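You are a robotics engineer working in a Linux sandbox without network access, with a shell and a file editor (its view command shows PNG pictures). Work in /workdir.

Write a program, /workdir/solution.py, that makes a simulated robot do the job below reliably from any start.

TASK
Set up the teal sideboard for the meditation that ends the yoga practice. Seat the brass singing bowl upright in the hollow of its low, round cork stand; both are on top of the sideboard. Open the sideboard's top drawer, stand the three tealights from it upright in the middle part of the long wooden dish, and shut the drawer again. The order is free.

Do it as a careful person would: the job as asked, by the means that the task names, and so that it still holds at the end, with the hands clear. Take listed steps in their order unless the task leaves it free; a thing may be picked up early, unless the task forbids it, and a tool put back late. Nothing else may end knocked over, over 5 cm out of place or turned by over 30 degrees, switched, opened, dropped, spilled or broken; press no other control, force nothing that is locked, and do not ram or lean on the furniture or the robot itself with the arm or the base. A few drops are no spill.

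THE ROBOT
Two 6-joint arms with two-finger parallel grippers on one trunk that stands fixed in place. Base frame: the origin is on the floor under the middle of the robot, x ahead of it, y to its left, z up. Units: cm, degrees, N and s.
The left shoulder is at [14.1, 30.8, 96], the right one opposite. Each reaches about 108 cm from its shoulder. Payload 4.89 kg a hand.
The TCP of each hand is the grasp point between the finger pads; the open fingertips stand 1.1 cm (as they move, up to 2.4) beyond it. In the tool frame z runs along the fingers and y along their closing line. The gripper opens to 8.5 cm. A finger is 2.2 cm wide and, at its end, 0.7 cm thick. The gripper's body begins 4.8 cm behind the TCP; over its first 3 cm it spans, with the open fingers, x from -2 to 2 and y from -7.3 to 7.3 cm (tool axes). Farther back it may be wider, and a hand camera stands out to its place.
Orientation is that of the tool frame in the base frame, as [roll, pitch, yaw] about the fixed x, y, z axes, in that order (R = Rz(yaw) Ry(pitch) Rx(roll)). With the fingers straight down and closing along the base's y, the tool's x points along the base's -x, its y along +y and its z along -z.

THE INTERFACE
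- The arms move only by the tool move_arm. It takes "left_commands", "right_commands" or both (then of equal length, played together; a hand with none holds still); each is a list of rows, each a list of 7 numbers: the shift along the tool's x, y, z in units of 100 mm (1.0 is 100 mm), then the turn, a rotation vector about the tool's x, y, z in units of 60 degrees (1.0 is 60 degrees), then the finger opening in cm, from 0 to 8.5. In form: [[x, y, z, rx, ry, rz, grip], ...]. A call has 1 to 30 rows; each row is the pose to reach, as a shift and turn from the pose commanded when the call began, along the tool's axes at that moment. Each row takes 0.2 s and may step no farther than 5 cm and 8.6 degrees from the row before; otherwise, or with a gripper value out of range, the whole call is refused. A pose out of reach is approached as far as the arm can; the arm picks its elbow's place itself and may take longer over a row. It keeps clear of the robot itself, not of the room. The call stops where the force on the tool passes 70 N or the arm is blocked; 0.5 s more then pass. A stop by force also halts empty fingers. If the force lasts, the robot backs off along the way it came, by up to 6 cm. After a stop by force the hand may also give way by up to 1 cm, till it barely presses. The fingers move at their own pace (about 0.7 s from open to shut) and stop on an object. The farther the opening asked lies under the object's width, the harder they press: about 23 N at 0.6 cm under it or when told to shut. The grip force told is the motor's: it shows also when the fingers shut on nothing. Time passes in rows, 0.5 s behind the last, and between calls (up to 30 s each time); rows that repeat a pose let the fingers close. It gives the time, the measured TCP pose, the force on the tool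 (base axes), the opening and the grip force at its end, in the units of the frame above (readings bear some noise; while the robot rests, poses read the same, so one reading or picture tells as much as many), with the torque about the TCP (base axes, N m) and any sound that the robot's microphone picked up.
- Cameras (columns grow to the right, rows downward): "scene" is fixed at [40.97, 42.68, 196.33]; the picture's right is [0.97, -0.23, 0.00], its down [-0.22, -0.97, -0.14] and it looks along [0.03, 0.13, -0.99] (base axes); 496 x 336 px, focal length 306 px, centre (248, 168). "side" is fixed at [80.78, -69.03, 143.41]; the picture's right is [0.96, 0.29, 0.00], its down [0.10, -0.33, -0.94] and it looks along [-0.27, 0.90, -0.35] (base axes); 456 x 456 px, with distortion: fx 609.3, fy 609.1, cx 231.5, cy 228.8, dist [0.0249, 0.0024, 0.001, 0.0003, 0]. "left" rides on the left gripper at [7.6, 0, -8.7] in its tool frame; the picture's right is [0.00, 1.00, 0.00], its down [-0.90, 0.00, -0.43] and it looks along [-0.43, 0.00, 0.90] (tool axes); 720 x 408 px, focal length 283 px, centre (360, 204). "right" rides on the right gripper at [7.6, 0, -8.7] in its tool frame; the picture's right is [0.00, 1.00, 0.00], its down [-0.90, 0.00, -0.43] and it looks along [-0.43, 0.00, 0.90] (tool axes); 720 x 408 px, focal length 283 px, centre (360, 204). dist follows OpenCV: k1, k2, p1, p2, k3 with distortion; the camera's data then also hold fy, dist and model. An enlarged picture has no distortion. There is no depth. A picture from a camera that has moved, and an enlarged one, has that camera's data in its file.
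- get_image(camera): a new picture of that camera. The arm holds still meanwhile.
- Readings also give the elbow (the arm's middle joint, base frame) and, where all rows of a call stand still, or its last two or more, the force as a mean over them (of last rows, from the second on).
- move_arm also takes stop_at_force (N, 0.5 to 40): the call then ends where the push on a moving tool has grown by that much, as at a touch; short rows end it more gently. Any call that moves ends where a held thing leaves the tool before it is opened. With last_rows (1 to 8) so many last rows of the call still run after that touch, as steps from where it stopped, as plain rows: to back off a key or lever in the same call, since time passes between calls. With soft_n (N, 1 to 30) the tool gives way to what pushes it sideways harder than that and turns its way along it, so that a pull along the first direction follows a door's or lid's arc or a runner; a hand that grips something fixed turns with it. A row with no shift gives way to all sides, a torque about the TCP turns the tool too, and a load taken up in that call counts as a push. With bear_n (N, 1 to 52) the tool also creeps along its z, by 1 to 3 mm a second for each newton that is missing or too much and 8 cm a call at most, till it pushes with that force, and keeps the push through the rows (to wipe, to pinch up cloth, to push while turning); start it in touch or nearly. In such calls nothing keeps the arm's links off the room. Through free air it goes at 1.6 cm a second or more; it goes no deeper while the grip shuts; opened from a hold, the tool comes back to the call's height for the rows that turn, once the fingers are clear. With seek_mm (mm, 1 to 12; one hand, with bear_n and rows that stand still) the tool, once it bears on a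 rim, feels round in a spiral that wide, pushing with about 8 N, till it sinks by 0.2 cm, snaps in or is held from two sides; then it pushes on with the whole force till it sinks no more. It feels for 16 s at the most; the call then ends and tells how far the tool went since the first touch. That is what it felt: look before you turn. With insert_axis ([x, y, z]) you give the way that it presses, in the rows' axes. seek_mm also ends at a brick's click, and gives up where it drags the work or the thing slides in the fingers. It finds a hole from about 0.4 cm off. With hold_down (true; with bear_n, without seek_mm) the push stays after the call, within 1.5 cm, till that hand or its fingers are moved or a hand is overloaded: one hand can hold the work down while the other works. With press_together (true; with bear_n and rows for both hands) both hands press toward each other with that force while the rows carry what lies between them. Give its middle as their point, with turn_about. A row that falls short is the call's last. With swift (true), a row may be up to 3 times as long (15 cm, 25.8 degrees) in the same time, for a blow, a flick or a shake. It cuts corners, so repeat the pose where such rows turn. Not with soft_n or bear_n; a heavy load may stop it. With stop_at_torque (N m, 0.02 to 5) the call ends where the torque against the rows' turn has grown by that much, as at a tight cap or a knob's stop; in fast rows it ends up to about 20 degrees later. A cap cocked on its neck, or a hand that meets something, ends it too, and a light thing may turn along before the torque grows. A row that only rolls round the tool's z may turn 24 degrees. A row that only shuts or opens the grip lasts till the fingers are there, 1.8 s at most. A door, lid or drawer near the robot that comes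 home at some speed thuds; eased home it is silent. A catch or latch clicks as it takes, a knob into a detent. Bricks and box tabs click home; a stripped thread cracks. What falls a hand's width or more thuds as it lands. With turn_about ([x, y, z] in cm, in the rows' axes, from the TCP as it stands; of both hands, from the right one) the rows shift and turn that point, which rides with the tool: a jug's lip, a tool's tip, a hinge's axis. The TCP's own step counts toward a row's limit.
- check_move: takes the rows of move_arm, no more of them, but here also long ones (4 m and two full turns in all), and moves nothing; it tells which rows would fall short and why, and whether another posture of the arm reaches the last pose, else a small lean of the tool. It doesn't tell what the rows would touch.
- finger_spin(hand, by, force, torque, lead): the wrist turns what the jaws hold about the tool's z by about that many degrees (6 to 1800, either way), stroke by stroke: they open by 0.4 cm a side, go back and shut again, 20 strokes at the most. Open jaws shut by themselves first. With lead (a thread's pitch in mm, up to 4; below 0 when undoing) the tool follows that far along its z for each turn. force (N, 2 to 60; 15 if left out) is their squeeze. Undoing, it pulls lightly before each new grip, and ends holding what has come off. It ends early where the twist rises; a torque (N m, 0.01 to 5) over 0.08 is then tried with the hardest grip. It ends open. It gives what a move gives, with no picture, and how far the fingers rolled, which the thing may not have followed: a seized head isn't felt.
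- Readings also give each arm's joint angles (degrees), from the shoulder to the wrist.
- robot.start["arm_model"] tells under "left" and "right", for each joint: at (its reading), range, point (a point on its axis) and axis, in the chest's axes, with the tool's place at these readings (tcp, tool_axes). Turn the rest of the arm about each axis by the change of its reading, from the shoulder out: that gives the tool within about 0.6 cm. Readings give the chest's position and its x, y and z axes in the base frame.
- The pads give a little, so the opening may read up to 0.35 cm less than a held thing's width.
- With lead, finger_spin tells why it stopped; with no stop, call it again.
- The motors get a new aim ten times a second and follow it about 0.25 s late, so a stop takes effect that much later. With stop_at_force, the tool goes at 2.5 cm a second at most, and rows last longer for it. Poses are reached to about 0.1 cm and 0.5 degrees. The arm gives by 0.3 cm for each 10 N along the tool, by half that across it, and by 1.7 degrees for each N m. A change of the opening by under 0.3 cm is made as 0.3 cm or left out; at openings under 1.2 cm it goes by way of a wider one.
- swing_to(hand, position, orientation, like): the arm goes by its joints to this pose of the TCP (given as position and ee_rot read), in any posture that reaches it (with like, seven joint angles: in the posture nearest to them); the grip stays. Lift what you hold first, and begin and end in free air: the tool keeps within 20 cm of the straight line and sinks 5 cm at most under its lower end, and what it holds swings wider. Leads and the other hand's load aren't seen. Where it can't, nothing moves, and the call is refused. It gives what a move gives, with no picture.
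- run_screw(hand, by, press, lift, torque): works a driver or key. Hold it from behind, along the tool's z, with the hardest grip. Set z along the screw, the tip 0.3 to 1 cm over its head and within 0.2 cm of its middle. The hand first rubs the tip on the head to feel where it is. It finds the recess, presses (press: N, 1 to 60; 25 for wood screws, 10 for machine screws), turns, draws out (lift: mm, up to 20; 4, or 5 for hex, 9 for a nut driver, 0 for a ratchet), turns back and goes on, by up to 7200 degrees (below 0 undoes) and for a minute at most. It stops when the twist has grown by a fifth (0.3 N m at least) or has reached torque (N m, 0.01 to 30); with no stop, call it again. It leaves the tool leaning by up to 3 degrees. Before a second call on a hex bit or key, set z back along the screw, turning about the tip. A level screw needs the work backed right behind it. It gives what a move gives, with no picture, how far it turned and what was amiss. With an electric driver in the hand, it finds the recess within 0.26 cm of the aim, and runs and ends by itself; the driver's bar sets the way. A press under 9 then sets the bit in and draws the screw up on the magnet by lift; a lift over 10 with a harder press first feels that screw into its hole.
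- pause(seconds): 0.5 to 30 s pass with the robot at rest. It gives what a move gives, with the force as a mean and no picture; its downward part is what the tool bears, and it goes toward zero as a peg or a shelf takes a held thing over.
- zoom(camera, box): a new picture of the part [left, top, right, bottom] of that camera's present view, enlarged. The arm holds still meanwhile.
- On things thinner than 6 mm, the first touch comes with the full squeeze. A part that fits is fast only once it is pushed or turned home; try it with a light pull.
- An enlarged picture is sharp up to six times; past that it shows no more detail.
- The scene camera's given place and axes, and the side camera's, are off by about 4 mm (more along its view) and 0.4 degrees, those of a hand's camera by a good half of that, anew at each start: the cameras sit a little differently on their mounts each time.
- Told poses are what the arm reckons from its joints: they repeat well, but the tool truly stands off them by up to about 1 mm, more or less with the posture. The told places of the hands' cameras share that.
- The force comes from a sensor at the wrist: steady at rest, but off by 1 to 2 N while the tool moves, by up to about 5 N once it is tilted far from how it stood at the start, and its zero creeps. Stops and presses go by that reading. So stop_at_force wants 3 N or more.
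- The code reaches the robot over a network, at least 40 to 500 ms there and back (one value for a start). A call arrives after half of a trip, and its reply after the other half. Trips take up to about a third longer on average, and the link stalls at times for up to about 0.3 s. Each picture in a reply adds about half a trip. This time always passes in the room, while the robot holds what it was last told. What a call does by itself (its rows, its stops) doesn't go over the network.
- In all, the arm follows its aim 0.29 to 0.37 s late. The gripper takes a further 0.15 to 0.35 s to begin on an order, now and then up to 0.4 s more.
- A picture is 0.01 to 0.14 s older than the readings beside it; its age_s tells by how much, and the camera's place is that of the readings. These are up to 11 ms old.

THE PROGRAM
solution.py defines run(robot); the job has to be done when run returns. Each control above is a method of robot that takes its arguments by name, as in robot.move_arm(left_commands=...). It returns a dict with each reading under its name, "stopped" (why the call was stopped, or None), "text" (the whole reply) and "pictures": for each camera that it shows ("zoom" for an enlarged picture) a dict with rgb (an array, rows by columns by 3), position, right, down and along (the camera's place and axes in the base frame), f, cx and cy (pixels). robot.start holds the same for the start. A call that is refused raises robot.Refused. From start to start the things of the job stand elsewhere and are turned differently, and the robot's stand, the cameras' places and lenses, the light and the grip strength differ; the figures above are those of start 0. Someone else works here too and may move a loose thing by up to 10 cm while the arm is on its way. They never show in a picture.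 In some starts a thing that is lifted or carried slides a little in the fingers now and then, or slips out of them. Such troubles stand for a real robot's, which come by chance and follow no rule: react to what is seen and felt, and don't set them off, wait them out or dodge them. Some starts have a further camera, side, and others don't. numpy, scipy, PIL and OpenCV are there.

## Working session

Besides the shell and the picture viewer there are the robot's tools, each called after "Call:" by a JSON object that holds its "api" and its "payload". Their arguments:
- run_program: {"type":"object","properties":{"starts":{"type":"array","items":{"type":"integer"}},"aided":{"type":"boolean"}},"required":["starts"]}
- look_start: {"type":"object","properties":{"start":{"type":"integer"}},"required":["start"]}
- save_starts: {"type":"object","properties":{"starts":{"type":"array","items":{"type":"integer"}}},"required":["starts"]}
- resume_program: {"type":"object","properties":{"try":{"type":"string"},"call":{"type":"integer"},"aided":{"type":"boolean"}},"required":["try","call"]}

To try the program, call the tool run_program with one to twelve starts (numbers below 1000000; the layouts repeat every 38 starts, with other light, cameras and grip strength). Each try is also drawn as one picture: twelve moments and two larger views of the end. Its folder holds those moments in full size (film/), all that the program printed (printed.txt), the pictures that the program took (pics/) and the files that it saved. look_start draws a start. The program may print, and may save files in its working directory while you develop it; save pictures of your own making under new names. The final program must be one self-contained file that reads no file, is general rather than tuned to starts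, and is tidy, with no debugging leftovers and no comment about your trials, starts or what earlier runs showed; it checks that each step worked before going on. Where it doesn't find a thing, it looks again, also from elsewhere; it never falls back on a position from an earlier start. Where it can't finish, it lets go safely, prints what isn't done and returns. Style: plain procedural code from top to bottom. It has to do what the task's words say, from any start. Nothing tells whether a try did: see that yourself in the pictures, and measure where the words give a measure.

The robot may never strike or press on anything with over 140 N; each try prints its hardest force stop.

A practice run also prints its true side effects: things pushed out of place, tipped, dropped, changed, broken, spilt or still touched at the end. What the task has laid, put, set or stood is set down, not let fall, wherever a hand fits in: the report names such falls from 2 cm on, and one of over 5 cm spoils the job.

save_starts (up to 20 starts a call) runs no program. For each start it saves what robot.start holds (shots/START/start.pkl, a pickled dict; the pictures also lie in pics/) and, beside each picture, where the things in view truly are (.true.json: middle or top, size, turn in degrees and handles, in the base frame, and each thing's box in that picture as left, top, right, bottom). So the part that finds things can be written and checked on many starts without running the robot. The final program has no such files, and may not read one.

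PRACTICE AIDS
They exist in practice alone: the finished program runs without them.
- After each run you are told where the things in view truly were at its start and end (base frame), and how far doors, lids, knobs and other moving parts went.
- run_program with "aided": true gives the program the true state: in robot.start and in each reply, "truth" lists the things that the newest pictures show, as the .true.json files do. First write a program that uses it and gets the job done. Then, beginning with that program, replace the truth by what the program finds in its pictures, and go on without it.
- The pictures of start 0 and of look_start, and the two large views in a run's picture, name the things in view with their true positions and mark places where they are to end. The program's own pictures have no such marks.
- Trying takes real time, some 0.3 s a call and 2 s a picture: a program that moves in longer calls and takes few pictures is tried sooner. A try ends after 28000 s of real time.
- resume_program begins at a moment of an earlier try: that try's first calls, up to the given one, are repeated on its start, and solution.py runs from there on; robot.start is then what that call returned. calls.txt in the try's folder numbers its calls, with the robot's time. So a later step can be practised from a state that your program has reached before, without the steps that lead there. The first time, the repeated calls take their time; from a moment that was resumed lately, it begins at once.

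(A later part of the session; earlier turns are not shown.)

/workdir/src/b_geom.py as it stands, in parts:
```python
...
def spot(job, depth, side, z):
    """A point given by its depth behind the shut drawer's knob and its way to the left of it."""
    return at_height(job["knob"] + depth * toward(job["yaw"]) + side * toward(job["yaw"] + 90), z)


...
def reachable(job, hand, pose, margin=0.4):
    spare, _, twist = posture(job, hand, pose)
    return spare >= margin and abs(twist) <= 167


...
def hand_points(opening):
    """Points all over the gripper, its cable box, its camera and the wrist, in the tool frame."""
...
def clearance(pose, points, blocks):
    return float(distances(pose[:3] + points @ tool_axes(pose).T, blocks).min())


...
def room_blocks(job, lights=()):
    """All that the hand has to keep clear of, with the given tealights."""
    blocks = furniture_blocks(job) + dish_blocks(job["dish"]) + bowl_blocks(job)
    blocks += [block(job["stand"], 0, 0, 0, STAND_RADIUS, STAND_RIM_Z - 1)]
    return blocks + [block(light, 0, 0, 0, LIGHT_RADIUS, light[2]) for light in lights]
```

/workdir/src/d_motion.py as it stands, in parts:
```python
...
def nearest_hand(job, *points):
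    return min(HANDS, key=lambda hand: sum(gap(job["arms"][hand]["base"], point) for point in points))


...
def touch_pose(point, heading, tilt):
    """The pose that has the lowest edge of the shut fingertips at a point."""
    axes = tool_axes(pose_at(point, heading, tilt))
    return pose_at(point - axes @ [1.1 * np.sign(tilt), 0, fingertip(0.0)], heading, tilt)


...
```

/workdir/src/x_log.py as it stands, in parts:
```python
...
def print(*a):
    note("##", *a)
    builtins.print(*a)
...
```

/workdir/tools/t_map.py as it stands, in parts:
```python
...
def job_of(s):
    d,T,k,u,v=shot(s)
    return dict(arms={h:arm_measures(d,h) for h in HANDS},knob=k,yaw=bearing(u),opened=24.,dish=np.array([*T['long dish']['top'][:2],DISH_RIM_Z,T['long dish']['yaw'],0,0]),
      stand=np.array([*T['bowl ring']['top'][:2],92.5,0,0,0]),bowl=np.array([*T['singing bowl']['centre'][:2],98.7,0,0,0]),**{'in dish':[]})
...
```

```bash
cd /workdir; cat src/e_task.py
```

```text
# ---------------------------------------------------------------- the drawer

def drawer_hand(job):
    """The hand that can draw the knob all the way without folding its arm against the trunk."""
    wrist = spot(job, -DRAWER_TRAVEL - 15, 0, 0)
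    return min(HANDS, key=lambda hand: abs(gap(job["arms"][hand]["base"], wrist) - 50))


def knob_pose(job, back=0.0):
    return backed(pose_at(spot(job, -job["opened"] - 0.5, 0, KNOB_Z), job["yaw"], 38), back)


def locate_knob(robot, job):
    hand = work_with(robot, job, drawer_hand(job))
    guess = job["knob"]
    for side, breadth in ((0, 8), (15, 25), (-15, 25)):
        travel(robot, job, hand, pose_at(spot(job, -20, side, CROSSING_Z), job["yaw"], 35), 8.5)
        knob = find_knob(look(robot, job, hand), job, guess, (breadth, 4))
        if knob is not None:
            job["knob"] = knob
            travel(robot, job, hand, knob_pose(job, 8), KNOB_OPENING)
            knob = find_knob(look(robot, job, hand), job, knob, (2, 2))
        job["knob"] = guess if knob is None else knob
        if knob is not None:
            return
    raise Setback("the top drawer's knob is not to be seen")


def slide_drawer(robot, job, opened):
    """Takes the knob, eases the drawer out or home until it meets its stop, and sees where it stands."""
    hand = work_with(robot, job, drawer_hand(job))
    if np.linalg.norm(where(job, hand)[:3] - knob_pose(job, 8)[:3]) > 3:
        travel(robot, job, hand, knob_pose(job, 8), KNOB_OPENING)
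    move(robot, job, hand, knob_pose(job, 4), KNOB_OPENING)
    move(robot, job, hand, knob_pose(job), pace=0.4, stop_at_force=6)
    if abs(grip(robot, job, hand, 0.0) - 2 * KNOB_RADIUS) < 0.5:
        begin, way = where(job, hand), opened - job["opened"]
        pull = -np.sign(way) * toward(job["yaw"])
        if move(robot, job, hand, shifted(begin, max(abs(way) - 1.5, 0) * pull), pace=1.1, stop_at_force=20, soft_n=4):
            move(robot, job, hand, shifted(where(job, hand), 3 * pull), pace=0.2, stop_at_force=8)
        job["opened"] += depth_of(job, begin) - depth_of(job, where(job, hand))
    grip(robot, job, hand, KNOB_OPENING)
    move(robot, job, hand, backed(where(job, hand), 8), pace=2)
    knob = find_knob(look(robot, job, hand), job, spot(job, -job["opened"], 0, KNOB_Z), (3, 4))
    if knob is not None:
        if depth_of(job, knob) < -0.8 * DRAWER_TRAVEL:
            job["yaw"] += wrapped(bearing(job["knob"] - knob) - job["yaw"])
        job["opened"] = -depth_of(job, knob)
    if abs(job["opened"] - opened) > (1.5 if opened else 0.5):
        raise Setback(f"the drawer stands {job['opened']:.1f} cm open")


def open_drawer(robot, job):
    slide_drawer(robot, job, DRAWER_TRAVEL)


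def shut_drawer(robot, job):
    slide_drawer(robot, job, 0.0)


# ---------------------------------------------------------------- the tealights

def dish_axes(job):
    return toward(job["dish"][3]), toward(job["dish"][3] + 90)


def dish_point(job, along, across=0.0):
    """The middle of the top of a tealight that stands in the dish."""
    return at_height(job["dish"][:3] + np.array([along, across]) @ dish_axes(job), DISH_FLOOR_Z + LIGHT_HEIGHT)


def in_slot(place):
    return min(abs(place[0] - slot) for slot in SLOTS) < 1.3 and abs(place[1]) < 0.9


def lights_stood(job):
    return sum(in_slot(place) for place in job["in dish"])


def look_into_dish(robot, job, hand, expected):
    """Notes the tealights in the dish, along and across it. Looks again from elsewhere where fewer show than expected."""
    job["in dish"] = []
    for side in (None, side_of(job, job["dish"])):
        view = locate(robot, job, hand, "dish", look(robot, job, hand) if side is None else overview(robot, job, hand, side))
        lights = find_lights(view, dish_point(job, 0), dish_axes(job), (14, 2.5))
        if len(lights) > len(job["in dish"]):
            job["in dish"] = [dish_axes(job) @ (light - job["dish"][:3]) for light in lights]
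        if len(job["in dish"]) >= expected:
            return


def loose_lights(robot, job, hand):
    """Tealights that are still to be stood: those astray in the dish, else those in the drawer, else any on the top."""
    lights = [dish_point(job, *place) for place in job["in dish"] if not in_slot(place)]
    for depth, tilt in ((-12, -25), (-18, 15)):
        if not lights:
            travel(robot, job, hand, pose_at(spot(job, depth, 0, CARRY_Z), job["yaw"], tilt), 8.5, CARRY_Z)
            middle = spot(job, 17.5 - job["opened"], 0, DRAWER_FLOOR_Z + LIGHT_HEIGHT)
            lights = find_lights(look(robot, job, hand), middle, level_axes(job), (12, DRAWER_HALF_WIDTH - 1))
    for side in (5, 20):
        if not lights:
            lights = find_lights(overview(robot, job, hand, side), spot(job, 17, 10, TOP_Z + LIGHT_HEIGHT), level_axes(job), (16, 22), 10)
            lights = [light for light in lights if distances(light, [dish_block(job["dish"])]) > 0]
    return lights


def light_pose(light, heading, tilt):
    """The grasp of a tealight, given by the middle of its top, with the fingertips just off the ground."""
    along = tool_axes(pose_at(light, heading, tilt))[:, 2]
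    tip_height = 0.25 + 1.1 * abs(np.sin(np.radians(tilt)))
    tip = light + (1.1 - LIGHT_HEIGHT) * UP + along * (1.1 - tip_height) / -along[2]
    return pose_at(tip - fingertip(2 * LIGHT_RADIUS) * along, heading, tilt)


def slot_pose(job, hand, along, tilt, offset):
    """The pose that stands a held tealight in the dish, fingers closing along it, and the lean that its reach asks for."""
    point, options = dish_point(job, along), []
    for turn in (90, -90):
        pose = pose_at(point, job["dish"][3] + turn, tilt)
        pose = shifted(pose, -tool_axes(pose) @ offset)
        lean = lean_for(job, hand, shifted(pose, 2 * UP), 0.6)
        pose = turned(pose, lean, point - LIGHT_HEIGHT * UP)
        twist = abs(posture(job, hand, pose)[2])
        options.append((np.linalg.norm(lean) + (twist / 200 if twist < 165 else 90), pose))
    return min(options, key=lambda option: option[0])[::-1]


def free_slot(job):
    """The place along the dish's middle part that is farthest from the tealights already stood."""
    stood = [place[0] for place in job["in dish"] if in_slot(place)]
    return max(np.linspace(SLOTS[0], SLOTS[-1], 61), key=lambda along: min([abs(along - other) for other in stood], default=0))


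def best_grasp(job, hand, light, others, tilts):
    """The roomiest grasp of a tealight that keeps it in the camera's sight, and how much room that leaves."""
    points = np.vstack([hand_points(LIGHT_OPENING), np.linspace(0.2, 0.9, 8)[:, None] * CAMERA])
    blocks, best = room_blocks(job, others), (-np.inf, -np.inf, None)
    for heading, tilt in product(np.arange(0, 360, 10) + job["yaw"], tilts):
        pose = light_pose(light, heading, tilt)
        if reachable(job, hand, pose, 1.0):
            room = clearance(pose, points, blocks)
            score = min(room, 1.0) - abs(tilt) / 200 - abs(posture(job, hand, pose)[2]) / 2000
            if score > best[0]:
                best = (score, room, pose)
    return best[1:]


def light_near(robot, job, hand, light, tolerance):
    """Looks afresh at a tealight that the hand is about to work on; it has to be near its known place."""
    seen = find_lights(look(robot, job, hand), light, level_axes(job), (1.5, 1.5), 1)
    if not seen or gap(seen[0], light) > tolerance:
        raise Setback("the tealight is not where it was")
    return seen[0]


def draw_light_out(robot, job, hand, light, others):
    """Draws a tealight that stands too near the drawer's walls toward the drawer's middle."""
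    places = [spot(job, depth - job["opened"], side, light[2]) for depth in (11.5, 13.5, 15.5) for side in (-4, -2, 0, 2, 4)]
    way, points, blocks = np.linspace(0.3, 1, 6)[:, None], hand_points(0.0), room_blocks(job, others)
    best = (-np.inf, None, None)
    for place, heading, tilt in product(places, np.arange(0, 360, 15) + job["yaw"], (-45, -35, -25, 25, 35)):
        crowding = max([0.0] + [5 - np.linalg.norm(light + way * (place - light) - other, axis=1).min() for other in others])
        merit = -crowding - abs(gap(place, light) - 4) / 8 - abs(tilt) / 200 - abs(wrapped(heading - bearing(place - light))) / 1000
        poses = [touch_pose(point, heading, tilt) for point in (light, place)]
        if merit + 1.2 > best[0] and passable(job, hand, poses):
            room = min(1.2, *[clearance(pose, points, blocks) for pose in poses])
            if room > 0.3 and room + merit > best[0]:
                best = (room + merit, poses[0], place)
    _, pose, place = best
    if pose is None:
        raise Setback("there is no room for the hand at the tealight")
    travel(robot, job, hand, shifted(pose, 11 * UP), 0.0, CARRY_Z)
    drag(robot, job, hand, pose, place - light)


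def take_light(robot, job, hand, light, pose):
    """Picks a tealight up and gives the middle of its top in the tool frame."""
    travel(robot, job, hand, shifted(pose, 10 * UP), LIGHT_OPENING, CARRY_Z)
    move(robot, job, hand, shifted(pose, 3.5 * UP), pace=0.6, stop_at_force=5)
    light = light_near(robot, job, hand, light, 1.0)
    pose = light_pose(light, pose[3], pose[4])
    move(robot, job, hand, shifted(pose, 2.5 * UP), stop_at_force=5)
    if not move(robot, job, hand, pose, pace=0.25, stop_at_force=4) and where(job, hand)[2] > pose[2] + 0.5:
        raise Setback("the hand met something on its way to the tealight")
    light_near(robot, job, hand, light, 0.5)
    if grip(robot, job, hand, LIGHT_SQUEEZE) < LIGHT_HELD:
        raise Setback("the fingers missed the tealight")
    job["held"], job["back"] = "light", where(job, hand)
    return tool_axes(pose).T @ (light - job["back"][:3])


def lower_into_dish(robot, job, hand, tilt, offset):
    """Brings the held tealight down on the dish's floor; False where the dish had moved or something else was felt."""
    travel(robot, job, hand, leaned(job, hand, at_height(slot_pose(job, hand, 0, tilt, offset)[0], CROSSING_Z)), height=CARRY_Z)
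    locate(robot, job, hand, "dish", look(robot, job, hand))
    goal, _ = slot_pose(job, hand, free_slot(job), tilt, offset)
    travel(robot, job, hand, leaned(job, hand, shifted(goal, 6 * UP)), height=CARRY_Z)
    if not move(robot, job, hand, shifted(goal, 2 * UP), pace=0.5, stop_at_force=4):
        return False
    seen = find_on_top(look(robot, job, hand), job, "dish")
    if seen is None or np.any(np.abs(dish_axes(job) @ (seen - job["dish"])[:3]) > (1.5, 0.6)):
        return False
    return set_down(robot, job, hand, goal[2] - 0.7) and where(job, hand)[2] < goal[2] + 1.4


def stand_one_light(robot, job):
    """Carries a tealight to the dish or, where none can be grasped, draws one clear of the drawer's walls."""
    hand = work_with(robot, job, nearest_hand(job, spot(job, -12, 0, 0), job["dish"]))
    lights = loose_lights(robot, job, hand)
    if not lights:
        look_into_dish(robot, job, hand, 3)
        raise Setback("no further tealight is to be seen")
    leans = {tilt: slot_pose(job, hand, free_slot(job), tilt, UP)[1] for tilt in range(-15, 16, 5)}
    tilts = [tilt for tilt, lean in leans.items() if lean < min(leans.values()) + 2]
    stood = [dish_point(job, *place) for place in job["in dish"] if in_slot(place)]
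    others = [stood + [other for other in lights if other is not light] for light in lights]
    grasps = [best_grasp(job, hand, light, near, tilts) for light, near in zip(lights, others)]
    choice = int(np.argmax([room for room, _ in grasps]))
    light, (room, pose) = lights[choice], grasps[choice]
    awkward, job["tried"] = job["tried"] is not None and gap(job["tried"], light) < 1, light
    if light[2] < TOP_Z and (room < 0.7 or awkward):
        job["tried"] = None
        return draw_light_out(robot, job, hand, light, others[choice])
    if room < -0.2:
        raise Setback("there is no room for the hand at the tealight")
    job["in dish"] = [place for place in job["in dish"] if gap(dish_point(job, *place), light) > 1]
    offset = take_light(robot, job, hand, light, pose)
    rise(robot, job, hand, CARRY_Z)
    if light[2] < TOP_Z:
        move(robot, job, hand, pose_at(spot(job, -8, 0, CARRY_Z), slot_pose(job, hand, 0, pose[4], offset)[0][3], pose[4]))
    for _ in range(3):
        if lower_into_dish(robot, job, hand, pose[4], offset):
            release(robot, job, hand)
            return look_into_dish(robot, job, hand, len(job["in dish"]) + 1)
        if not holding(job, hand):
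            raise Setback("the tealight has left the fingers")
    raise Setback("the tealight does not come down in the dish")


def stand_lights(robot, job):
    for _ in range(8):
        if lights_stood(job) < 3:
            stand_one_light(robot, job)


# ---------------------------------------------------------------- the bowl

def rim_pose(bowl, heading, tilt):
    """The grasp of the bowl's wall, given the middle of its rim."""
    axes = tool_axes(pose_at(bowl[:3], heading, tilt))
    return pose_at(bowl[:3] + BOWL_WALL_RADIUS * axes[:, 1] - 1.7 * UP - 0.53 * axes[:, 2], heading, tilt)


def seat_of(job):
    """The middle of the seated bowl's rim."""
    return at_height(job["stand"][:3], STAND_FLOOR_Z + BOWL_HEIGHT)


def beside_stand(job):
    """The middle of the bowl's rim at a place from which the hand's camera sees all of the stand."""
    return at_height(job["stand"][:3] + 16 * toward(job["yaw"] + 100), TOP_Z + BOWL_HEIGHT)


def bowl_lift(job):
    """The bowl is carried just over the stand's rim, and higher only where the dish is in its way."""
    path = np.vstack([np.linspace(end, beside_stand(job), 12) for end in (job["bowl"][:3], seat_of(job))])
    return 3.3 if distances(path * [1, 1, 0], [dish_block(job["dish"])]).min() > BOWL_RADIUS - 1 else 6.5


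def far_stance(job, hand, poses_at, opening, blocks):
    """A heading and tilt that lean the hand away from the mirror and suit all of a step's poses."""
    points = hand_points(opening)
    for turn, tilt in sorted(product(range(-50, 51, 5), range(-20, -46, -5)), key=lambda s: abs(s[0]) / 2 + abs(s[1] + 30)):
        heading = job["yaw"] + 145 + turn
        poses = poses_at(heading, tilt)
        if passable(job, hand, poses) and all(clearance(pose, points, blocks) > 1.0 for pose in poses):
            return heading, tilt
    raise Setback("the place is out of reach")


def stand_shift(job):
    return -max(depth_of(job, job["stand"]) - FREE_DEPTH + 0.25, 0) * toward(job["yaw"])


def stand_poses(job, heading, tilt):
    """From where the hand sees the stand, where it touches it, and where it leaves it."""
    touch = touch_pose(job["stand"][:3] - toward(job["yaw"]), heading, tilt)
    return [pose_at(at_height(job["stand"][:3] + 8 * toward(heading), CROSSING_Z), heading, tilt),
            touch, at_height(touch, CROSSING_Z), shifted(touch, stand_shift(job))]


def ready_stand(robot, job, hand):
    """The mirror's frame hangs too low for the seated bowl, so a stand close under it is drawn out a little."""
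    for _ in range(5):
        stance = far_stance(job, hand, lambda heading, tilt: stand_poses(job, heading, tilt), 0.0,
                            furniture_blocks(job) + dish_blocks(job["dish"]) + bowl_blocks(job))
        travel(robot, job, hand, stand_poses(job, *stance)[0], 8.5)
        confirm(robot, job, hand, "stand", 4.0)
        if depth_of(job, job["stand"]) < FREE_DEPTH + 0.1:
            return
        drag(robot, job, hand, stand_poses(job, *stance)[1], stand_shift(job))
        job["stand"] = shifted(job["stand"], stand_shift(job))
    raise Setback("the stand stays under the mirror's frame")


def take_bowl(robot, job, hand):
    """Pinches the bowl's wall and draws it from under the mirror's frame. Gives the middle of its rim from the TCP."""
    heading, tilt = far_stance(job, hand, lambda heading, tilt: [rim_pose(shifted(rim, lift * UP), heading, tilt)
                                                                 for rim in (job["bowl"], seat_of(job)) for lift in (0, 7)],
                               BOWL_OPENING, furniture_blocks(job) + dish_blocks(job["dish"]))
    travel(robot, job, hand, shifted(rim_pose(job["bowl"], heading, tilt), 9 * UP), BOWL_OPENING)
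    for height, tolerance in ((4.5, 3.0), (0.0, 1.0)):
        confirm(robot, job, hand, "bowl", tolerance)
        rim, pose = job["bowl"][:3], rim_pose(job["bowl"], heading, tilt)
        move(robot, job, hand, at_height(pose, where(job, hand)[2]))
        if not move(robot, job, hand, shifted(pose, height * UP), pace=0.4, stop_at_force=4):
            raise Setback("the hand met something on its way to the bowl")
    seen = find_on_top(look(robot, job, hand), job, "bowl")
    if seen is None or gap(seen, rim) > 0.8:
        raise Setback("the bowl is not between the fingers")
    if grip(robot, job, hand, 0.0) < BOWL_HELD:
        raise Setback("the fingers missed the bowl")
    job["held"], job["back"] = "bowl", pose
    way = depth_of(job, rim) - (FREE_DEPTH - 1.0)
    if way > 0 and gap(rim, job["stand"]) > STAND_RADIUS:
        move(robot, job, hand, shifted(pose, 0.3 * UP))
        job["back"] = shifted(pose, -way * toward(job["yaw"]))
        move(robot, job, hand, shifted(job["back"], 0.3 * UP), pace=0.5, stop_at_force=8)
    return rim - pose[:3]


def seat_bowl(robot, job):
    hand = work_with(robot, job, nearest_hand(job, job["bowl"], job["stand"]))
    if gap(job["bowl"], job["stand"]) > BOWL_RADIUS + STAND_RADIUS - 3:
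        ready_stand(robot, job, hand)
    to_rim = take_bowl(robot, job, hand)
    aside, lift = beside_stand(job), bowl_lift(job)
    if not move(robot, job, hand, at_height(where(job, hand), aside[2] - to_rim[2] + lift), pace=0.5, stop_at_force=12):
        raise Setback("the bowl does not lift freely")
    back = np.concatenate([aside - to_rim, job["back"][3:]])
    move(robot, job, hand, shifted(back, lift * UP), pace=1.2)
    job["back"] = back
    view, expected = look(robot, job, hand), [*(where(job, hand)[:3] + to_rim), 0, 0, 0]
    job["bowl"], _, share = fit_outline(view, brassy(view), [shape_of("bowl")], expected, [0.3, 0.3, 0.1, 0, 0.5, 0.5], 15, 0.12)
    if share > 0.5:
        to_rim = job["bowl"][:3] - where(job, hand)[:3]
    stand = find_on_top(view, job, "stand")
    job["bowl"] = np.array([*aside, 0, 0, 0])
    if stand is None:
        raise Setback("the stand is not where it was")
    job["stand"] = stand
    if depth_of(job, stand) > FREE_DEPTH + 0.45:
        raise Setback("the stand is too close to the mirror's frame")
    goal = np.concatenate([seat_of(job) - to_rim, back[3:]])
    move(robot, job, hand, at_height(shifted(goal, -1.5 * toward(job["yaw"])), where(job, hand)[2]), pace=1.2)
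    if not move(robot, job, hand, shifted(goal, 2.3 * UP), pace=0.3, stop_at_force=5) or not set_down(robot, job, hand, goal[2] - 1.2):
        raise Setback("the bowl does not come down in the stand")
    print("bowl touch", np.round(where(job, hand) - goal, 2))
    job["bowl"] = np.array([*seat_of(job), 0, 0, 0])
    release(robot, job, hand)
    rise(robot, job, hand, goal[2] + 9)
    locate(robot, job, hand, "bowl", look(robot, job, hand))


# ---------------------------------------------------------------- the whole job

def let_go(robot, job):
    """Puts back what the working hand holds, opens it and takes it clear."""
    hand = job["hand"]
    if holding(job, hand):
        try:
            height = CARRY_Z if job["held"] == "light" else max(where(job, hand)[2], job["back"][2] + 3.3)
            if gap(where(job, hand), job["back"]) > 0.5:
                travel(robot, job, hand, at_height(job["back"], height), height=height)
        except (Setback, robot.Refused):
            pass
        set_down(robot, job, hand, min(where(job, hand)[2], job["back"][2] + 2) - 3.5)
    release(robot, job, hand)


def attempt(robot, job, step, tries):
    for _ in range(tries):
        try:
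            step(robot, job)
            return True
        except (Setback, robot.Refused) as trouble:
            print(f"Setback: {trouble}.")
        try:
            let_go(robot, job)
        except (Setback, robot.Refused) as trouble:
            print(f"Setback: {trouble}.")
    return False


def run(robot):
    job = {"now": robot.start, "arms": {hand: arm_measures(robot.start, hand) for hand in HANDS}, "opening": dict.fromkeys(HANDS, 8.5),
           "hand": "left", "held": None, "opened": 0.0, "in dish": [], "tried": None}
    job["mounts"] = {hand: mount_error(view_of(robot.start["pictures"][hand]), where(job, hand)) for hand in HANDS}
    if attempt(robot, job, survey, 2) and attempt(robot, job, locate_knob, 2):
        if attempt(robot, job, open_drawer, 3):
            attempt(robot, job, stand_lights, 6)
        attempt(robot, job, shut_drawer, 3)
        attempt(robot, job, seat_bowl, 6)
        view = overview(robot, job, "left", 20)
    for hand in HANDS:
        rest(robot, job, hand)
```

```bash
cd /workdir; cat src/c1_see.py src/c2_find.py src/x_log.py; cat src/x_only_bowl.py; ls runs | tail -20
```

```text
# ---------------------------------------------------------------- pictures

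def project(view, points):
    rays = points - view["position"]
    depth = np.maximum(rays @ view["along"], 0.5)
    return np.stack([view["cx"] + view["f"] * (rays @ view["right"]) / depth - 0.5,
                     view["cy"] + view["f"] * (rays @ view["down"]) / depth - 0.5], axis=-1)


def sample(image, pixels):
    pixels = pixels.astype(np.float32)
    return cv2.remap(image, pixels[..., 0], pixels[..., 1], cv2.INTER_LINEAR)


def view_of(picture):
    """A picture with its camera, its warmth (red against blue) and its brightness, both as logarithms."""
    view = {key: np.array(picture[key], dtype=float) for key in ("position", "right", "down", "along", "f", "cx", "cy")}
    red, green, blue = np.moveaxis(cv2.GaussianBlur(picture["rgb"].astype(np.float32), (0, 0), 0.7) + 6, -1, 0)
    return {**view, "warmth": np.log(red / blue), "brightness": np.log(red + green + blue), "free": np.ones_like(red)}


def from_tool(view, pose):
    """A hand camera's view in the frame of its own tool."""
    axes = tool_axes(pose)
    return {**view, "position": (view["position"] - pose[:3]) @ axes, **{key: view[key] @ axes for key in ("right", "down", "along")}}


def blanked(view, patches):
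    """The view without the convex patches that some sets of pixels span."""
    hidden = np.zeros(view["free"].shape, np.uint8)
    for pixels in patches:
        cv2.fillConvexPoly(hidden, cv2.convexHull(pixels.astype(np.int32)), 1)
    return {**view, "free": view["free"] * (1 - cv2.dilate(hidden, np.ones((5, 5), np.uint8)))}


def without_gripper(view, pose, opening):
    own = from_tool(view, pose)
    return blanked(view, [project(own, np.array(list(product(box[0:2], box[2:4], box[4:6])))) for box in hand_boxes(opening)])


def rings(*levels, power=2.0):
    """A convex shape made of level rings (height, half length, half width); a higher power makes them boxier."""
    angles = np.linspace(0, 2 * np.pi, 90, endpoint=False)
    unit = [np.sign(wave) * np.abs(wave) ** (2 / power) for wave in (np.cos(angles), np.sin(angles))]
    return np.concatenate([np.column_stack([a * unit[0], b * unit[1], np.full(90, z)]) for z, a, b in levels])


def placed(points, state):
    """A shape's points at a state [x, y, z, angle, tip about x, tip about y]."""
    turn = Rotation.from_rotvec([state[4], state[5], 0], degrees=True) * Rotation.from_euler("z", state[3], degrees=True)
    return turn.apply(points) + state[:3]


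def outline(view, shapes, state):
    """Points of the shapes that lie on their outlines in a view, and the outward directions there."""
    points, outward = [], []
    for shape in shapes:
        pixels = project(view, placed(shape, state))
        hull = cv2.convexHull(pixels.astype(np.float32), returnPoints=False)[:, 0]
        hull = np.append(hull, hull[0])
        steps = np.diff(pixels[hull], axis=0)
        way = np.concatenate([[0], np.cumsum(np.linalg.norm(steps, axis=1))])
        marks = (np.arange(100) + 0.5) / 100 * way[-1]
        points.append(np.column_stack([np.interp(marks, way, column) for column in shape[hull].T]))
        across = steps[np.searchsorted(way, marks) - 1] @ [[0, -1], [1, 0]]
        outward.append(across / np.linalg.norm(across, axis=1, keepdims=True))
    return np.concatenate(points), np.concatenate(outward)


def fit_outline(view, image, shapes, guess, spread, reach, contrast):
    """Lays the shapes' outlines on the edges where an image falls off outward by some contrast.

    The spread tells how far each part of the state may stray from the guess, the reach how many pixels
    far the first edges are sought. Gives the state, the share of the outline in view, and the share of
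    that which lies on an edge.
    """
    guess, spread = np.array(guess, dtype=float), np.array(spread, dtype=float)
    change = np.zeros(6)
    for width in (reach, reach * 0.6, reach * 0.35, 3.0, 2.0, 2.0):
        state = guess + change * spread
        points, outward = outline(view, shapes, state)
        pixels = project(view, placed(points, state))
        steps = np.arange(-np.ceil(width) - 1.5, np.ceil(width) + 1.6, 0.25)
        lines = pixels[:, None] + steps[:, None] * outward[:, None]
        values, free = sample(image, lines), sample(view["free"], lines) > 0.99
        falls = (values[:, :-12] - values[:, 12:]) * free[:, :-12] * free[:, 12:]
        best = np.argmax(falls * np.exp(-0.5 * (steps[6:-6] / max(width, 2.0)) ** 2), axis=1)
        shown = free[:, len(steps) // 2]
        edges = shown & (falls[np.arange(len(best)), best] > contrast) & (best > 0) & (best < falls.shape[1] - 1)
        if edges.sum() < 12:
            return state, shown.mean(), 0.0
        targets = pixels + steps[6:-6][best, None] * outward

        def misses(change):
            off = ((project(view, placed(points[edges], guess + change * spread)) - targets[edges]) * outward[edges]).sum(axis=1)
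            scale = max(width / 4, 0.6)
            return np.concatenate([np.sign(off) * np.sqrt(np.log1p((off / scale) ** 2)), change])

        change = least_squares(misses, change, method="lm", max_nfev=100).x
    return guess + change * spread, shown.mean(), (np.abs(steps[6:-6][best[edges]]) < 1.3).sum() / shown.sum()


def mount_error(view, pose):
    """Judges a hand's camera by the pale strips on the wide open fingers.

    Gives how far it sits off its told place (tool frame), the warmth at which it shows grey, and how well the strips fit.
    """
    own = from_tool(view, pose)
    strips = [np.array(list(product([1.1], side * np.array(STRIP_Y), STRIP_Z))) for side in (-1, 1)]
    middle = np.array([[1.1, side * np.mean(STRIP_Y), z] for side in (-1, 1) for z in np.linspace(-1.8, -0.4, 6)])
    aside = np.sign(middle[:, 1:2]) * [0, 0.45, 0]
    shifts = np.array(list(product(np.arange(-0.7, 0.71, 0.07), np.arange(-0.6, 0.61, 0.06), [0])))
    inside, *beside = [sample(own["brightness"], project(own, shifts[:, None] + points)) for points in (middle, middle - aside, middle + aside)]
    shift = shifts[np.argmax(np.minimum(inside - np.maximum(*beside), 0.4).mean(axis=1))]
    lengthwise = np.arange(-1.4, -3.8, -0.02)
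    profile = sample(own["brightness"], project(own, middle[::6, None] * [1, 1, 0] + shift + lengthwise[:, None] * UP)).mean(axis=0)
    shift[2] = lengthwise[np.argmax(profile < profile[:15].mean() - 0.4 * (profile[:15].mean() - np.percentile(profile, 25)))] - STRIP_Z[0]
    state, _, share = fit_outline(own, own["brightness"], strips, [*shift, 0, 0, 0], [0.3, 0.3, 0.1, 0, 0, 0], 4, 0.05)
    return -state[:3], float(sample(own["warmth"], project(own, middle[None] + state[:3])).mean()), share


def flatten(view, origin, axes, halves, cell):
    """A grid of points on a plane, and the pixels at which a view shows them."""
    first, second = np.meshgrid(*[np.arange(-half, half + cell, cell) for half in halves])
    grid = origin + first[..., None] * axes[0] + second[..., None] * axes[1]
    return grid, project(view, grid)


def mean_under(values, free, kernel):
    """The mean of the values in view under a kernel at each place, and how much of the kernel is in view."""
    kernel = kernel.astype(np.float32) / kernel.sum()
    total, shown = [cv2.filter2D(layer, -1, kernel, borderType=cv2.BORDER_CONSTANT) for layer in (values * free, free)]
    return total / np.maximum(shown, 0.05), shown


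def likely_places(view, image, ring, origin, axes, halves, angles, band, count):
    """The places and angles on a plane at which an image is highest inside a ring as against just outside."""
    cell, size = band / 3, np.abs(ring[:, :2]).max() + band
    grid, pixels = flatten(view, origin, axes, np.add(halves, size), cell)
    values, free = sample(image, pixels), sample(view["free"], pixels)
    margin, scores = int(size / cell), []
    for angle in angles:
        body = np.zeros((2 * margin + 3, 2 * margin + 3), np.uint8)
        cv2.fillConvexPoly(body, np.round((placed(ring, [0, 0, 0, angle, 0, 0])[:, :2] / cell + margin + 1) * 16).astype(np.int32), 1, shift=4)
        brush = cv2.getStructuringElement(cv2.MORPH_ELLIPSE, (7, 7))
        inside, shown = mean_under(values, free, body - cv2.erode(body, brush))
        outside, _ = mean_under(values, free, cv2.dilate(body, brush) - body)
        scores.append(((inside - outside) * np.clip(2.5 * shown - 0.5, 0, 1))[margin:-margin, margin:-margin])
    grid, score, best = grid[margin:-margin, margin:-margin], np.max(scores, axis=0), np.argmax(scores, axis=0)
    places = []
    while len(places) < count and score.max() > 0.04:
        peak = np.unravel_index(np.argmax(score), score.shape)
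        places.append(np.array([*grid[peak], angles[best[peak]] + bearing(axes[0]), 0, 0]))
        score[np.linalg.norm(grid - grid[peak], axis=-1) < 3] = 0
    return places


def pixels_of(view, point, length):
    """How many pixels a length at a point covers."""
    return length * float(view["f"]) / max((point[:3] - view["position"]) @ view["along"], 1.0)


def best_fits(view, image, shape, places, spread, reach):
    """The places at which a shape's outline really shows, refined, the best first."""
    fits = [fit_outline(view, image, [shape], place, spread, np.clip(pixels_of(view, place, reach), 4, 25), 0.12) for place in places]
    return [(state, share) for state, shown, share in sorted(fits, key=lambda fit: -fit[2]) if shown > 0.25 and share > 0.55]


def level_axes(job):
    return toward(job["yaw"]), toward(job["yaw"] + 90)


def tint(view):
    """Wood, cork and the knob are warmer than the teal paint. Weighted by the light, warmth keeps its edges where shadows fall."""
    light = np.exp(view["brightness"])
    return np.clip(2 * np.tanh(view["warmth"] / 2) * light / cv2.GaussianBlur(light, (0, 0), 8), -1.5, 1.5)


def brassy(view):
    """Brass is warm even where it mirrors the dark."""
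    return np.clip(view["warmth"], -0.8, 1.0)


def plain(view):
    """The tops of the tealights are greyer and brighter than the wood round them."""
    return 0.4 * view["brightness"] - np.minimum(np.abs(view["warmth"]), 0.8)


def shape_of(name):
    """The outline rings of a thing, counted down from the middle of its top."""
    if name == "dish":
        return rings((0, 18.15, 4.63), (-1.5, 17.35, 4.45), (-3.05, 15.6, 4.03), power=2.5)
    if name == "stand":
        return rings((-0.5, 6, 6), (0, 5.1, 5.1), (-2, 6, 6))
    return rings((0, 7.62, 7.62), (-1.6, 7.66, 7.66), (-3.2, 7.58, 7.58), (-4.7, 6.95, 6.95), (-5.9, 5.6, 5.6))


def find_on_top(view, job, name):
    """The state of the dish, the stand or the bowl, sought where it was and then all over the top; None if it does not show."""
    z, spread = {"dish": (DISH_RIM_Z, [1, 1, 0, 3, 0, 0]), "stand": (STAND_RIM_Z, [1, 1, 0, 0, 0, 0]),
                 "bowl": (TOP_Z + BOWL_HEIGHT, [1, 1, 0.5, 0, 3, 3])}[name]
    if name == "stand":
        view = blanked(view, [project(view, placed(shape_of(other), job[other])) for other in ("dish", "bowl") if other in job])
    image, shape = brassy(view) if name == "bowl" else tint(view), shape_of(name)
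    fits = best_fits(view, image, shape, [job[name]], spread, 1.0) if name in job else []
    if not fits or fits[0][1] < 0.75:
        angles = np.arange(-90, 90, 4.0) if name == "dish" else [0.0]
        sunk = 3.0 if name == "bowl" else 0.0
        places = likely_places(view, image, shape[:90] * (1 + sunk / 20), spot(job, 19, 10, z - sunk), level_axes(job), (16, 55), angles, 1.0, 4)
        fits += best_fits(view, image, shape, [at_height(place, z) for place in places], spread, 1.0 + sunk / 2)
    if not fits:
        return None
    state = max(fits, key=lambda fit: fit[1])[0]
    if name in job:
        state[3] = job[name][3] + wrapped(2 * (state[3] - job[name][3])) / 2
    return state


def find_knob(view, job, near, halves):
    """The middle of the top drawer's knob, sought on the sideboard's front round a point; None if it does not show."""
    heights = np.linspace(-0.98, 0.98, 11)
    shape = rings(*[(KNOB_RADIUS * up, KNOB_RADIUS * wide, wide) for up, wide in zip(heights, np.sqrt(1 - heights ** 2))])
    places = likely_places(view, tint(view), rings((0, KNOB_RADIUS, KNOB_RADIUS)), near, (toward(job["yaw"] + 90), UP), halves, [0.0], 0.5, 4)
    for place in places:
        place[:3] = view["position"] + (place[:3] - view["position"]) * (KNOB_Z - view["position"][2]) / (place[2] - view["position"][2])
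    fits = best_fits(view, tint(view), shape, places, [1, 1, 0, 0, 0, 0], 0.6)
    return fits[0][0][:3] if fits else None


def find_lights(view, middle, axes, halves, count=5):
    """The middles of the tealights' tops on a level plane round a point. They are the plain grey discs."""
    image, top = plain(view), rings((0, LIGHT_RADIUS, LIGHT_RADIUS))
    places = likely_places(view, image, top, middle, axes, halves, [0.0], 0.6, count)
    lights = []
    for state, share in best_fits(view, image, top, places, [1, 1, 0, 0, 0, 0], 0.6):
        pixels = project(view, placed(top * 0.6, state))[None]
        free = sample(view["free"], pixels) > 0.99
        if free.any() and abs(np.median(sample(view["warmth"], pixels)[free])) < 0.25 and all(gap(state, light) > 3 for light in lights):
            lights.append(state[:3])
    return lights


def find_front(view):
    """Where the sideboard stands, by the lace runner along the front of its dark teal top: a first guess of the knob, and the yaw."""
    cell, length, width = 0.8, 108, 8.6
    grid, pixels = flatten(view, np.array([70.0, 0.0, TOP_Z]), np.eye(3), (75, 130), cell)
    free, warmth, brightness = [sample(view[key], pixels) for key in ("free", "warmth", "brightness")]
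    warmth, brightness = warmth - np.median(warmth[free > 0.5]), brightness - np.median(brightness[free > 0.5])
    pattern = sample(np.sqrt(np.maximum(cv2.cornerMinEigenVal(view["brightness"], 5, 1), 0)), pixels)
    pattern = cv2.morphologyEx(np.clip(pattern / np.median(pattern[free > 0.5]) / 3 - 0.3, 0, 1), cv2.MORPH_OPEN, np.ones((5, 5)))
    lace = pattern * np.exp(-(warmth / 0.4) ** 2) * np.clip(2 * brightness + 1, 0, 1)
    teal = np.clip(-warmth / 0.5, 0, 1) * np.clip(-2 * brightness, 0, 1)
    first, second = np.meshgrid(*[np.arange(-85, 86) * cell] * 2)
    within_reach = (np.abs(grid[..., 0] - 70) < 28) & (np.abs(grid[..., 1]) < 60)
    best = (0.0, np.array([55.0, 0.0, KNOB_Z]), 0.0)
    for yaw in np.arange(-60, 60.1, 1.0):
        depth, side = (first * toward(angle)[0] + second * toward(angle)[1] for angle in (yaw, yaw + 90))
        runner, behind = (np.abs(depth) < width / 2) & (np.abs(side) < length / 2), (np.abs(depth - 18) < 12) & (np.abs(side) < length / 2)
        around = (np.abs(depth) < width / 2 + 3) & (np.abs(side) < length / 2 + 10) & ~runner
        (inside, shown), (outside, _), (paint, _) = mean_under(lace, free, runner), mean_under(lace, free, around), mean_under(teal, free, behind)
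        score = (inside - outside) * np.minimum(paint, 0.3) * np.sqrt(np.maximum(shown, 0)) * within_reach
        peak = np.unravel_index(np.argmax(score), score.shape)
        if score[peak] > best[0]:
            best = (score[peak], at_height(grid[peak] - 5.7 * toward(yaw) + 2.5 * toward(yaw + 90), KNOB_Z), yaw)
    return best

# ================= development logging
import pickle, builtins, inspect
LOG = []
TRACE = open("trace.txt", "w")
CALLS = [0]
TRUTH = [[]]
def note(*a):
    builtins.print(*a, file=TRACE, flush=True)
def print(*a):
    note("##", *a)
    builtins.print(*a)
def r2(a): return np.round(a, 2).tolist()
_send = send
def send(robot, job, hand, rows, **options):
    ok = _send(robot, job, hand, rows, **options)
    n = job["now"]; CALLS[0] += 1
    p = where(job, hand)
    uv = (round(float(depth_of(job, p)), 2), round(float(side_of(job, p)), 2)) if "knob" in job else ""
    note(CALLS[0], "t", n["t"], hand[0], len(rows), r2(p), "uv", uv, "F", n[hand + "_ft_force"], "w", n[hand + "_width"], options, n["stopped"] or "", *[l for l in n["text"].split("\n") if "reach" in l or "sound" in l.lower() or "heard" in l])
    return ok
class Spy:
    def __init__(self, robot): self.robot = robot
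    def get_image(self, camera):
        self.reply = self.robot.get_image(camera=camera)
        return self.reply
_look = look
def look(robot, job, hand):
    spy = Spy(robot); view = _look(spy, job, hand); CALLS[0] += 1
    TRUTH[0] = spy.reply.get("truth", [])
    tag = "/".join(f.function for f in inspect.stack()[1:3])
    LOG.append(pickle.loads(pickle.dumps(dict(tag=tag, camera=hand, truth=TRUTH[0], t=spy.reply.get("t"), call=CALLS[0],
               now={k: v for k, v in job["now"].items() if k not in ("pictures", "truth", "arm_model")}, job={k: v for k, v in job.items() if k != "now"}))))
    pickle.dump(LOG, open("log.pkl", "wb"))
    note(CALLS[0], "look", tag)
    return view
def named(name): return [t for t in TRUTH[0] if t["name"] == name]
_find_on_top, _find_knob, _find_lights, _find_front = find_on_top, find_knob, find_lights, find_front
def find_on_top(view, job, name):
    s = _find_on_top(view, job, name); t = named({"dish": "long dish", "stand": "bowl ring", "bowl": "singing bowl"}[name])
    err = ""
    if s is not None and t:
        e = s[:2] - (t[0]["centre"] if name == "bowl" else t[0]["top"])[:2]
        err = r2([e @ toward(s[3])[:2], e @ toward(s[3] + 90)[:2], wrapped(2 * (s[3] - t[0]["yaw"])) / 2]) if name == "dish" else r2(e)
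        if name == "bowl": err = (err, t[0]["centre"][2], t[0]["tilt"])
    note("   F", name, None if s is None else r2(s), "ERR", err)
    return s
def find_knob(view, job, *a):
    s = _find_knob(view, job, *a); t = named("top drawer of the sideboard")
    note("   F knob", None if s is None else r2(s), "ERR", r2(s - t[0]["handles"][0]) if t and s is not None else "")
    return s
def find_lights(view, *a):
    S = _find_lights(view, *a); L = [np.array(t["centre"]) for t in named("tealight")]
    note("   F lights", [r2(s) for s in S], "ERR", [r2((s - min(L, key=lambda l: gap(l, s)))[:2]) for s in S] if L else "", "true", [(t["centre"], t["tilt"]) for t in named("tealight")])
    return S
def find_front(view):
    r = _find_front(view); note("   F front", round(float(r[0]), 3), r2(r[1]), r[2]); return r

def run(robot):
    job = {"now": robot.start, "arms": {hand: arm_measures(robot.start, hand) for hand in HANDS},
           "opening": dict.fromkeys(HANDS, 8.5), "hand": "left", "held": None, "opened": 0.0, "slots": [SLOTS[0], SLOTS[2], SLOTS[1]]}
    survey(robot, job)
    attempt(robot, job, draw_stand_forward, 1)
    look(robot, job, "left", "end")
011_start1
012_start1
013_start1
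014_start25
015_start25
016_start9
017_start0
017_start18
017_start34
017_start7
020_start0
020_start13
020_start18
020_start21
020_start27
020_start35
020_start62
020_start75
021_start0
021_start7
```

```bash
cd /workdir; cat tools/t_map.py tools/runlog.py; ls runs/021_start0 runs/021_start0/film; cat runs/021_start0/printed.txt | tail -30
```

```text
import sys; sys.path.insert(0,'/workdir/tools')
exec(''.join(open('/workdir/src/'+f).read() for f in ('a_head.py','b_geom.py','c1_see.py','c2_find.py','d_motion.py','d2_look.py','e_task.py')))
from shots import *
def job_of(s):
    d,T,k,u,v=shot(s)
    return dict(arms={h:arm_measures(d,h) for h in HANDS},knob=k,yaw=bearing(u),opened=24.,dish=np.array([*T['long dish']['top'][:2],DISH_RIM_Z,T['long dish']['yaw'],0,0]),
      stand=np.array([*T['bowl ring']['top'][:2],92.5,0,0,0]),bowl=np.array([*T['singing bowl']['centre'][:2],98.7,0,0,0]),**{'in dish':[]})
def row(a):
    s,dep=a; job=job_of(s); hand=nearest_hand(job,spot(job,-12,0,0),job['dish'])
    leans={t:slot_pose(job,hand,-6,t,UP)[1] for t in range(-15,16,5)}; tilts=[t for t,l in leans.items() if l<min(leans.values())+2]
    return '%4.1f '%dep+' '.join('%4.1f'%min(best_grasp(job,hand,spot(job,dep-24,sd,76.05),[],tilts)[0],9) for sd in(-11,-9.5,-8,-6.5,-5,-2.5,0,5,8,11))+' '+str(tilts[::len(tilts)-1 or 1])
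if __name__=='__main__':
    from multiprocessing import Pool
    for s in eval(sys.argv[1]): print(s); print('\n'.join(Pool(2).map(row,[(s,d) for d in(6.6,8,9.5,11,13,15,17,19,21,23)])))
import pickle,glob,json,cv2,numpy as np
def entries(run):
    """log entries of a run, each with its picture"""
    L=pickle.load(open(run+'/log.pkl','rb'))
    files=[f for f in sorted(glob.glob(run+'/pics/*.png')) if not f.split('/')[-1].startswith('000_')]
    assert len(files)>=len(L),(len(files),len(L))
    for e,f in zip(L,files):
        assert f.endswith(e['camera']+'.png'),(f,e['camera'])
        e['file']=f
    return L
def picture(e):
    c=json.load(open(e['file'][:-4]+'.json'))
    p={k:np.array(c[k],float) for k in('position','right','down','along')}
    p.update({k:c[k] for k in('f','cx','cy')}); p['rgb']=cv2.imread(e['file'])[...,::-1].copy(); p['truth']=e['truth']
    return p
if __name__=='__main__':
    import sys
    for e in entries(sys.argv[1]):
        if len(sys.argv)==2 or e['tag'] in sys.argv[2:]: print(e['file'] if len(sys.argv)>2 else (e['tag'],e['file']))
runs/021_start0:
calls.txt
film
film.png
log.pkl
pics
printed.txt
solution.py
trace.txt

runs/021_start0/film:
00_0s.png
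01_19s.png
02_48s.png
03_77s.png
04_99s.png
05_129s.png
06_156s.png
07_196s.png
08_234s.png
09_280s.png
10_358s.png
11_409s.png
Setback: there is no room for the hand at the tealight.
Setback: there is no room for the hand at the tealight.
Setback: there is no room for the hand at the tealight.
Setback: there is no room for the hand at the tealight.
Setback: there is no room for the hand at the tealight.
Setback: there is no room for the hand at the tealight.
bowl touch [-1.0000e-02  3.0000e-02  1.0900e+00 -3.6013e+02  0.0000e+00  1.0000e-01]
```

```bash
cd /workdir; cat > tools/t_draw.py <<'E'
import sys; sys.path.insert(0,'/workdir/tools')
exec(open('/workdir/tools/t_map.py').read().split("def row")[0])
s=int(sys.argv[1]); job=job_of(s); hand=nearest_hand(job,spot(job,-12,0,0),job['dish'])
dep,sd=float(sys.argv[2]),float(sys.argv[3])
light=spot(job,dep-24,sd,76.05); print(hand,light)
points,blocks=hand_points(0.0),room_blocks(job,[])
for tilt in (-55,-45,-35,-25,-15,0,15,25,35,45):
    print('%3d '%tilt+' '.join(('%4.1f'%clearance(touch_pose(light,h+job['yaw'],tilt),points,blocks))+('r' if reachable(job,hand,touch_pose(light,h+job['yaw'],tilt),0.8) else ' ') for h in range(0,360,15)))
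E
python3 tools/t_draw.py 0 7 -10; python3 tools/t_draw.py 0 6.6 -11; grep "F lights" runs/021_start0/trace.txt | tail -5
```

```text
left [54.55025253 19.20811691 76.05      ]
-55 -3.9r -3.9r -3.1r -1.3r -0.6r -0.8r -0.8r -0.8r -0.8  -0.8  -0.8r -0.8r -0.8r -0.8r -0.8r -0.8r -0.8r -0.8r -0.8r -0.5r -0.5r -1.3r -3.1r -3.9r
-45 -1.4r -1.1r -0.5r  0.4r -0.6r -0.8r -0.8r -0.8r -0.8  -0.8  -0.8r -0.8r -0.8r -0.8r -0.8r -0.8r -0.8r -0.8r -0.8r -0.5r -0.5r -0.5r -0.5r -1.1r
-35 -0.2r -0.5r -0.4r -0.2r -0.7r -0.8r -0.8r -0.8r -0.8  -0.8  -0.8r -0.8r -0.8r -0.8r -0.8r -0.8r -0.8r -0.8r -0.8r -0.6r -0.5r -0.5r -0.5r -0.5r
-25 -0.2r -0.5r -0.5r -0.6r -0.8r -0.8r -0.8r -0.8r -0.8  -0.8  -0.8r -0.8r -0.8r -0.8r -0.8r -0.8r -0.8r -0.8r -0.8r -0.8r -0.8r -0.5r -0.5r -0.5r
-15 -0.2r -0.5r -0.6r -0.8r -0.8r -0.8r -0.8r -0.8r -0.8  -0.7  -0.8r -0.7r -0.4r -0.7r -0.8r -0.7r -0.8r -0.8r -0.8r -0.8r -0.8r -0.8r -0.5r -0.5r
  0 -0.2r -0.5r -0.7r -0.7r -0.8r -0.8r -0.8r -0.8r -0.8  -0.7  -0.5r -0.5r -0.2r -0.5r -0.7r -0.7r -0.8r -0.8r -0.8r -0.8r -0.8r -0.7r -0.5r -0.5r
 15 -0.4r -0.7r -0.8r -0.7r -0.8r -0.8r -0.8r -0.8r -0.8  -0.8  -0.5r -0.5r -0.2r -0.5r -0.6r -0.8r -0.8r -0.8r -0.8r -0.8r -0.8r -0.7r -0.8r -0.7r
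 25 -0.8r -0.8r -0.8r -0.8r -0.8r -0.8r -0.8r -0.8r -0.8  -0.5  -0.5r -0.5r -0.2r -0.5r -0.5r -0.6r -0.8r -0.8r -0.8r -0.8r -0.8r -0.8r -0.8r -0.8r
 35 -0.8r -0.8r -0.8r -0.8r -0.8r -0.8r -0.8r -0.6  -0.5  -0.5  -0.5r -0.5r -0.2r -0.5r -0.4r -0.2r -0.7r -0.8r -0.8r -0.8r -0.8r -0.8r -0.8r -0.8r
 45 -0.8r -0.8r -0.8r -0.8r -0.8r -0.8r -0.8r -0.5  -0.5  -0.5  -0.5r -1.1r -1.4r -1.1r -0.5r  0.4r -0.6r -0.8r -0.8r -0.8r -0.8r -0.8r -0.8r -0.8r
left [54.9745166  18.21816741 76.05      ]
-55 -3.9r -3.8r -2.8r -1.3r -0.6r -0.8r -0.6r -0.8r -0.8  -0.8  -0.8r -0.8r -0.8r -0.8r -0.8r -0.8r -0.7r -0.8r -0.5r -0.5r -0.5r -1.3r -2.8r -3.8r
-45 -1.4r -0.9r -0.5r -0.0r -0.7r -0.8r -0.6r -0.8r -0.8  -0.8  -0.8r -0.8r -0.8r -0.8r -0.8r -0.8r -0.8r -0.8r -0.5r -0.5r -0.5r -0.5r -0.5r -0.9r
-35 -0.1r -0.5r -0.5r -0.6r -0.8r -0.7r -0.6r -0.8r -0.8  -0.8r -0.8r -0.8r -0.8r -0.8r -0.8r -0.8r -0.8r -0.8r -0.5r -0.7r -0.6r -0.5r -0.5r -0.5r
-25 -0.1r -0.5r -0.5r -0.7r -0.8r -0.8r -0.4r -0.8r -0.8  -0.8r -0.8r -0.8r -0.8r -0.8r -0.8r -0.8r -0.8r -0.8r -0.5r -0.8r -0.7r -0.6r -0.5r -0.5r
-15 -0.1r -0.5r -0.6r -0.8r -0.8r -0.8r -0.4r -0.8r -0.8  -0.8  -0.7r -0.8r -0.6r -0.8r -0.8r -0.8r -0.8r -0.8r -0.5r -0.8r -0.8r -0.7r -0.6r -0.5r
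  0 -0.1r -0.6r -0.7r -0.8r -0.7r -0.8r -0.4r -0.8r -0.7  -0.7  -0.5r -0.6r -0.1r -0.6r -0.7r -0.8r -0.7r -0.8r -0.4r -0.8r -0.7r -0.7r -0.5r -0.6r
 15 -0.6r -0.8r -0.8r -0.8r -0.8r -0.8r -0.5r -0.8r -0.8  -0.7  -0.6r -0.5r -0.3r -0.5r -0.6r -0.8r -0.8r -0.8r -0.4r -0.8r -0.8r -0.8r -0.7r -0.8r
 25 -0.8r -0.8r -0.8r -0.8r -0.8r -0.8r -0.5r -0.8r -0.7  -0.6  -0.5r -0.5r -0.3r -0.5r -0.5r -0.7r -0.8r -0.8r -0.4r -0.8r -0.8r -0.8r -0.8r -0.8r
 35 -0.8r -0.8r -0.8r -0.8r -0.8r -0.8r -0.5r -0.7  -0.6  -0.5  -0.5r -0.5r -0.3r -0.5r -0.5r -0.6r -0.8r -0.7r -0.6r -0.8r -0.8r -0.8r -0.8r -0.8r
 45 -0.8r -0.8r -0.8r -0.8r -0.8r -0.8r -0.5r -0.5  -0.5  -0.5  -0.5r -0.9r -1.4r -0.9r -0.5r -0.0r -0.7r -0.8r -0.6r -0.8r -0.8r -0.8r -0.8r -0.8r
   F lights [[54.35, 19.37, 76.05]] ERR [[-0.15, 0.17]] true [([54.5, 19.2, 75.3], 0)]
   F lights [[54.55, 19.13, 76.05]] ERR [[0.05, -0.07]] true [([54.5, 19.2, 75.3], 0)]
   F lights [[54.32, 19.39, 76.05]] ERR [[-0.18, 0.19]] true [([54.5, 19.2, 75.3], 0)]
   F lights [[54.37, 19.36, 76.05]] ERR [[-0.13, 0.16]] true [([54.5, 19.2, 75.3], 0)]
   F lights [[54.53, 19.1, 76.05]] ERR [[0.03, -0.1]] true [([54.5, 19.2, 75.3], 0)]
```

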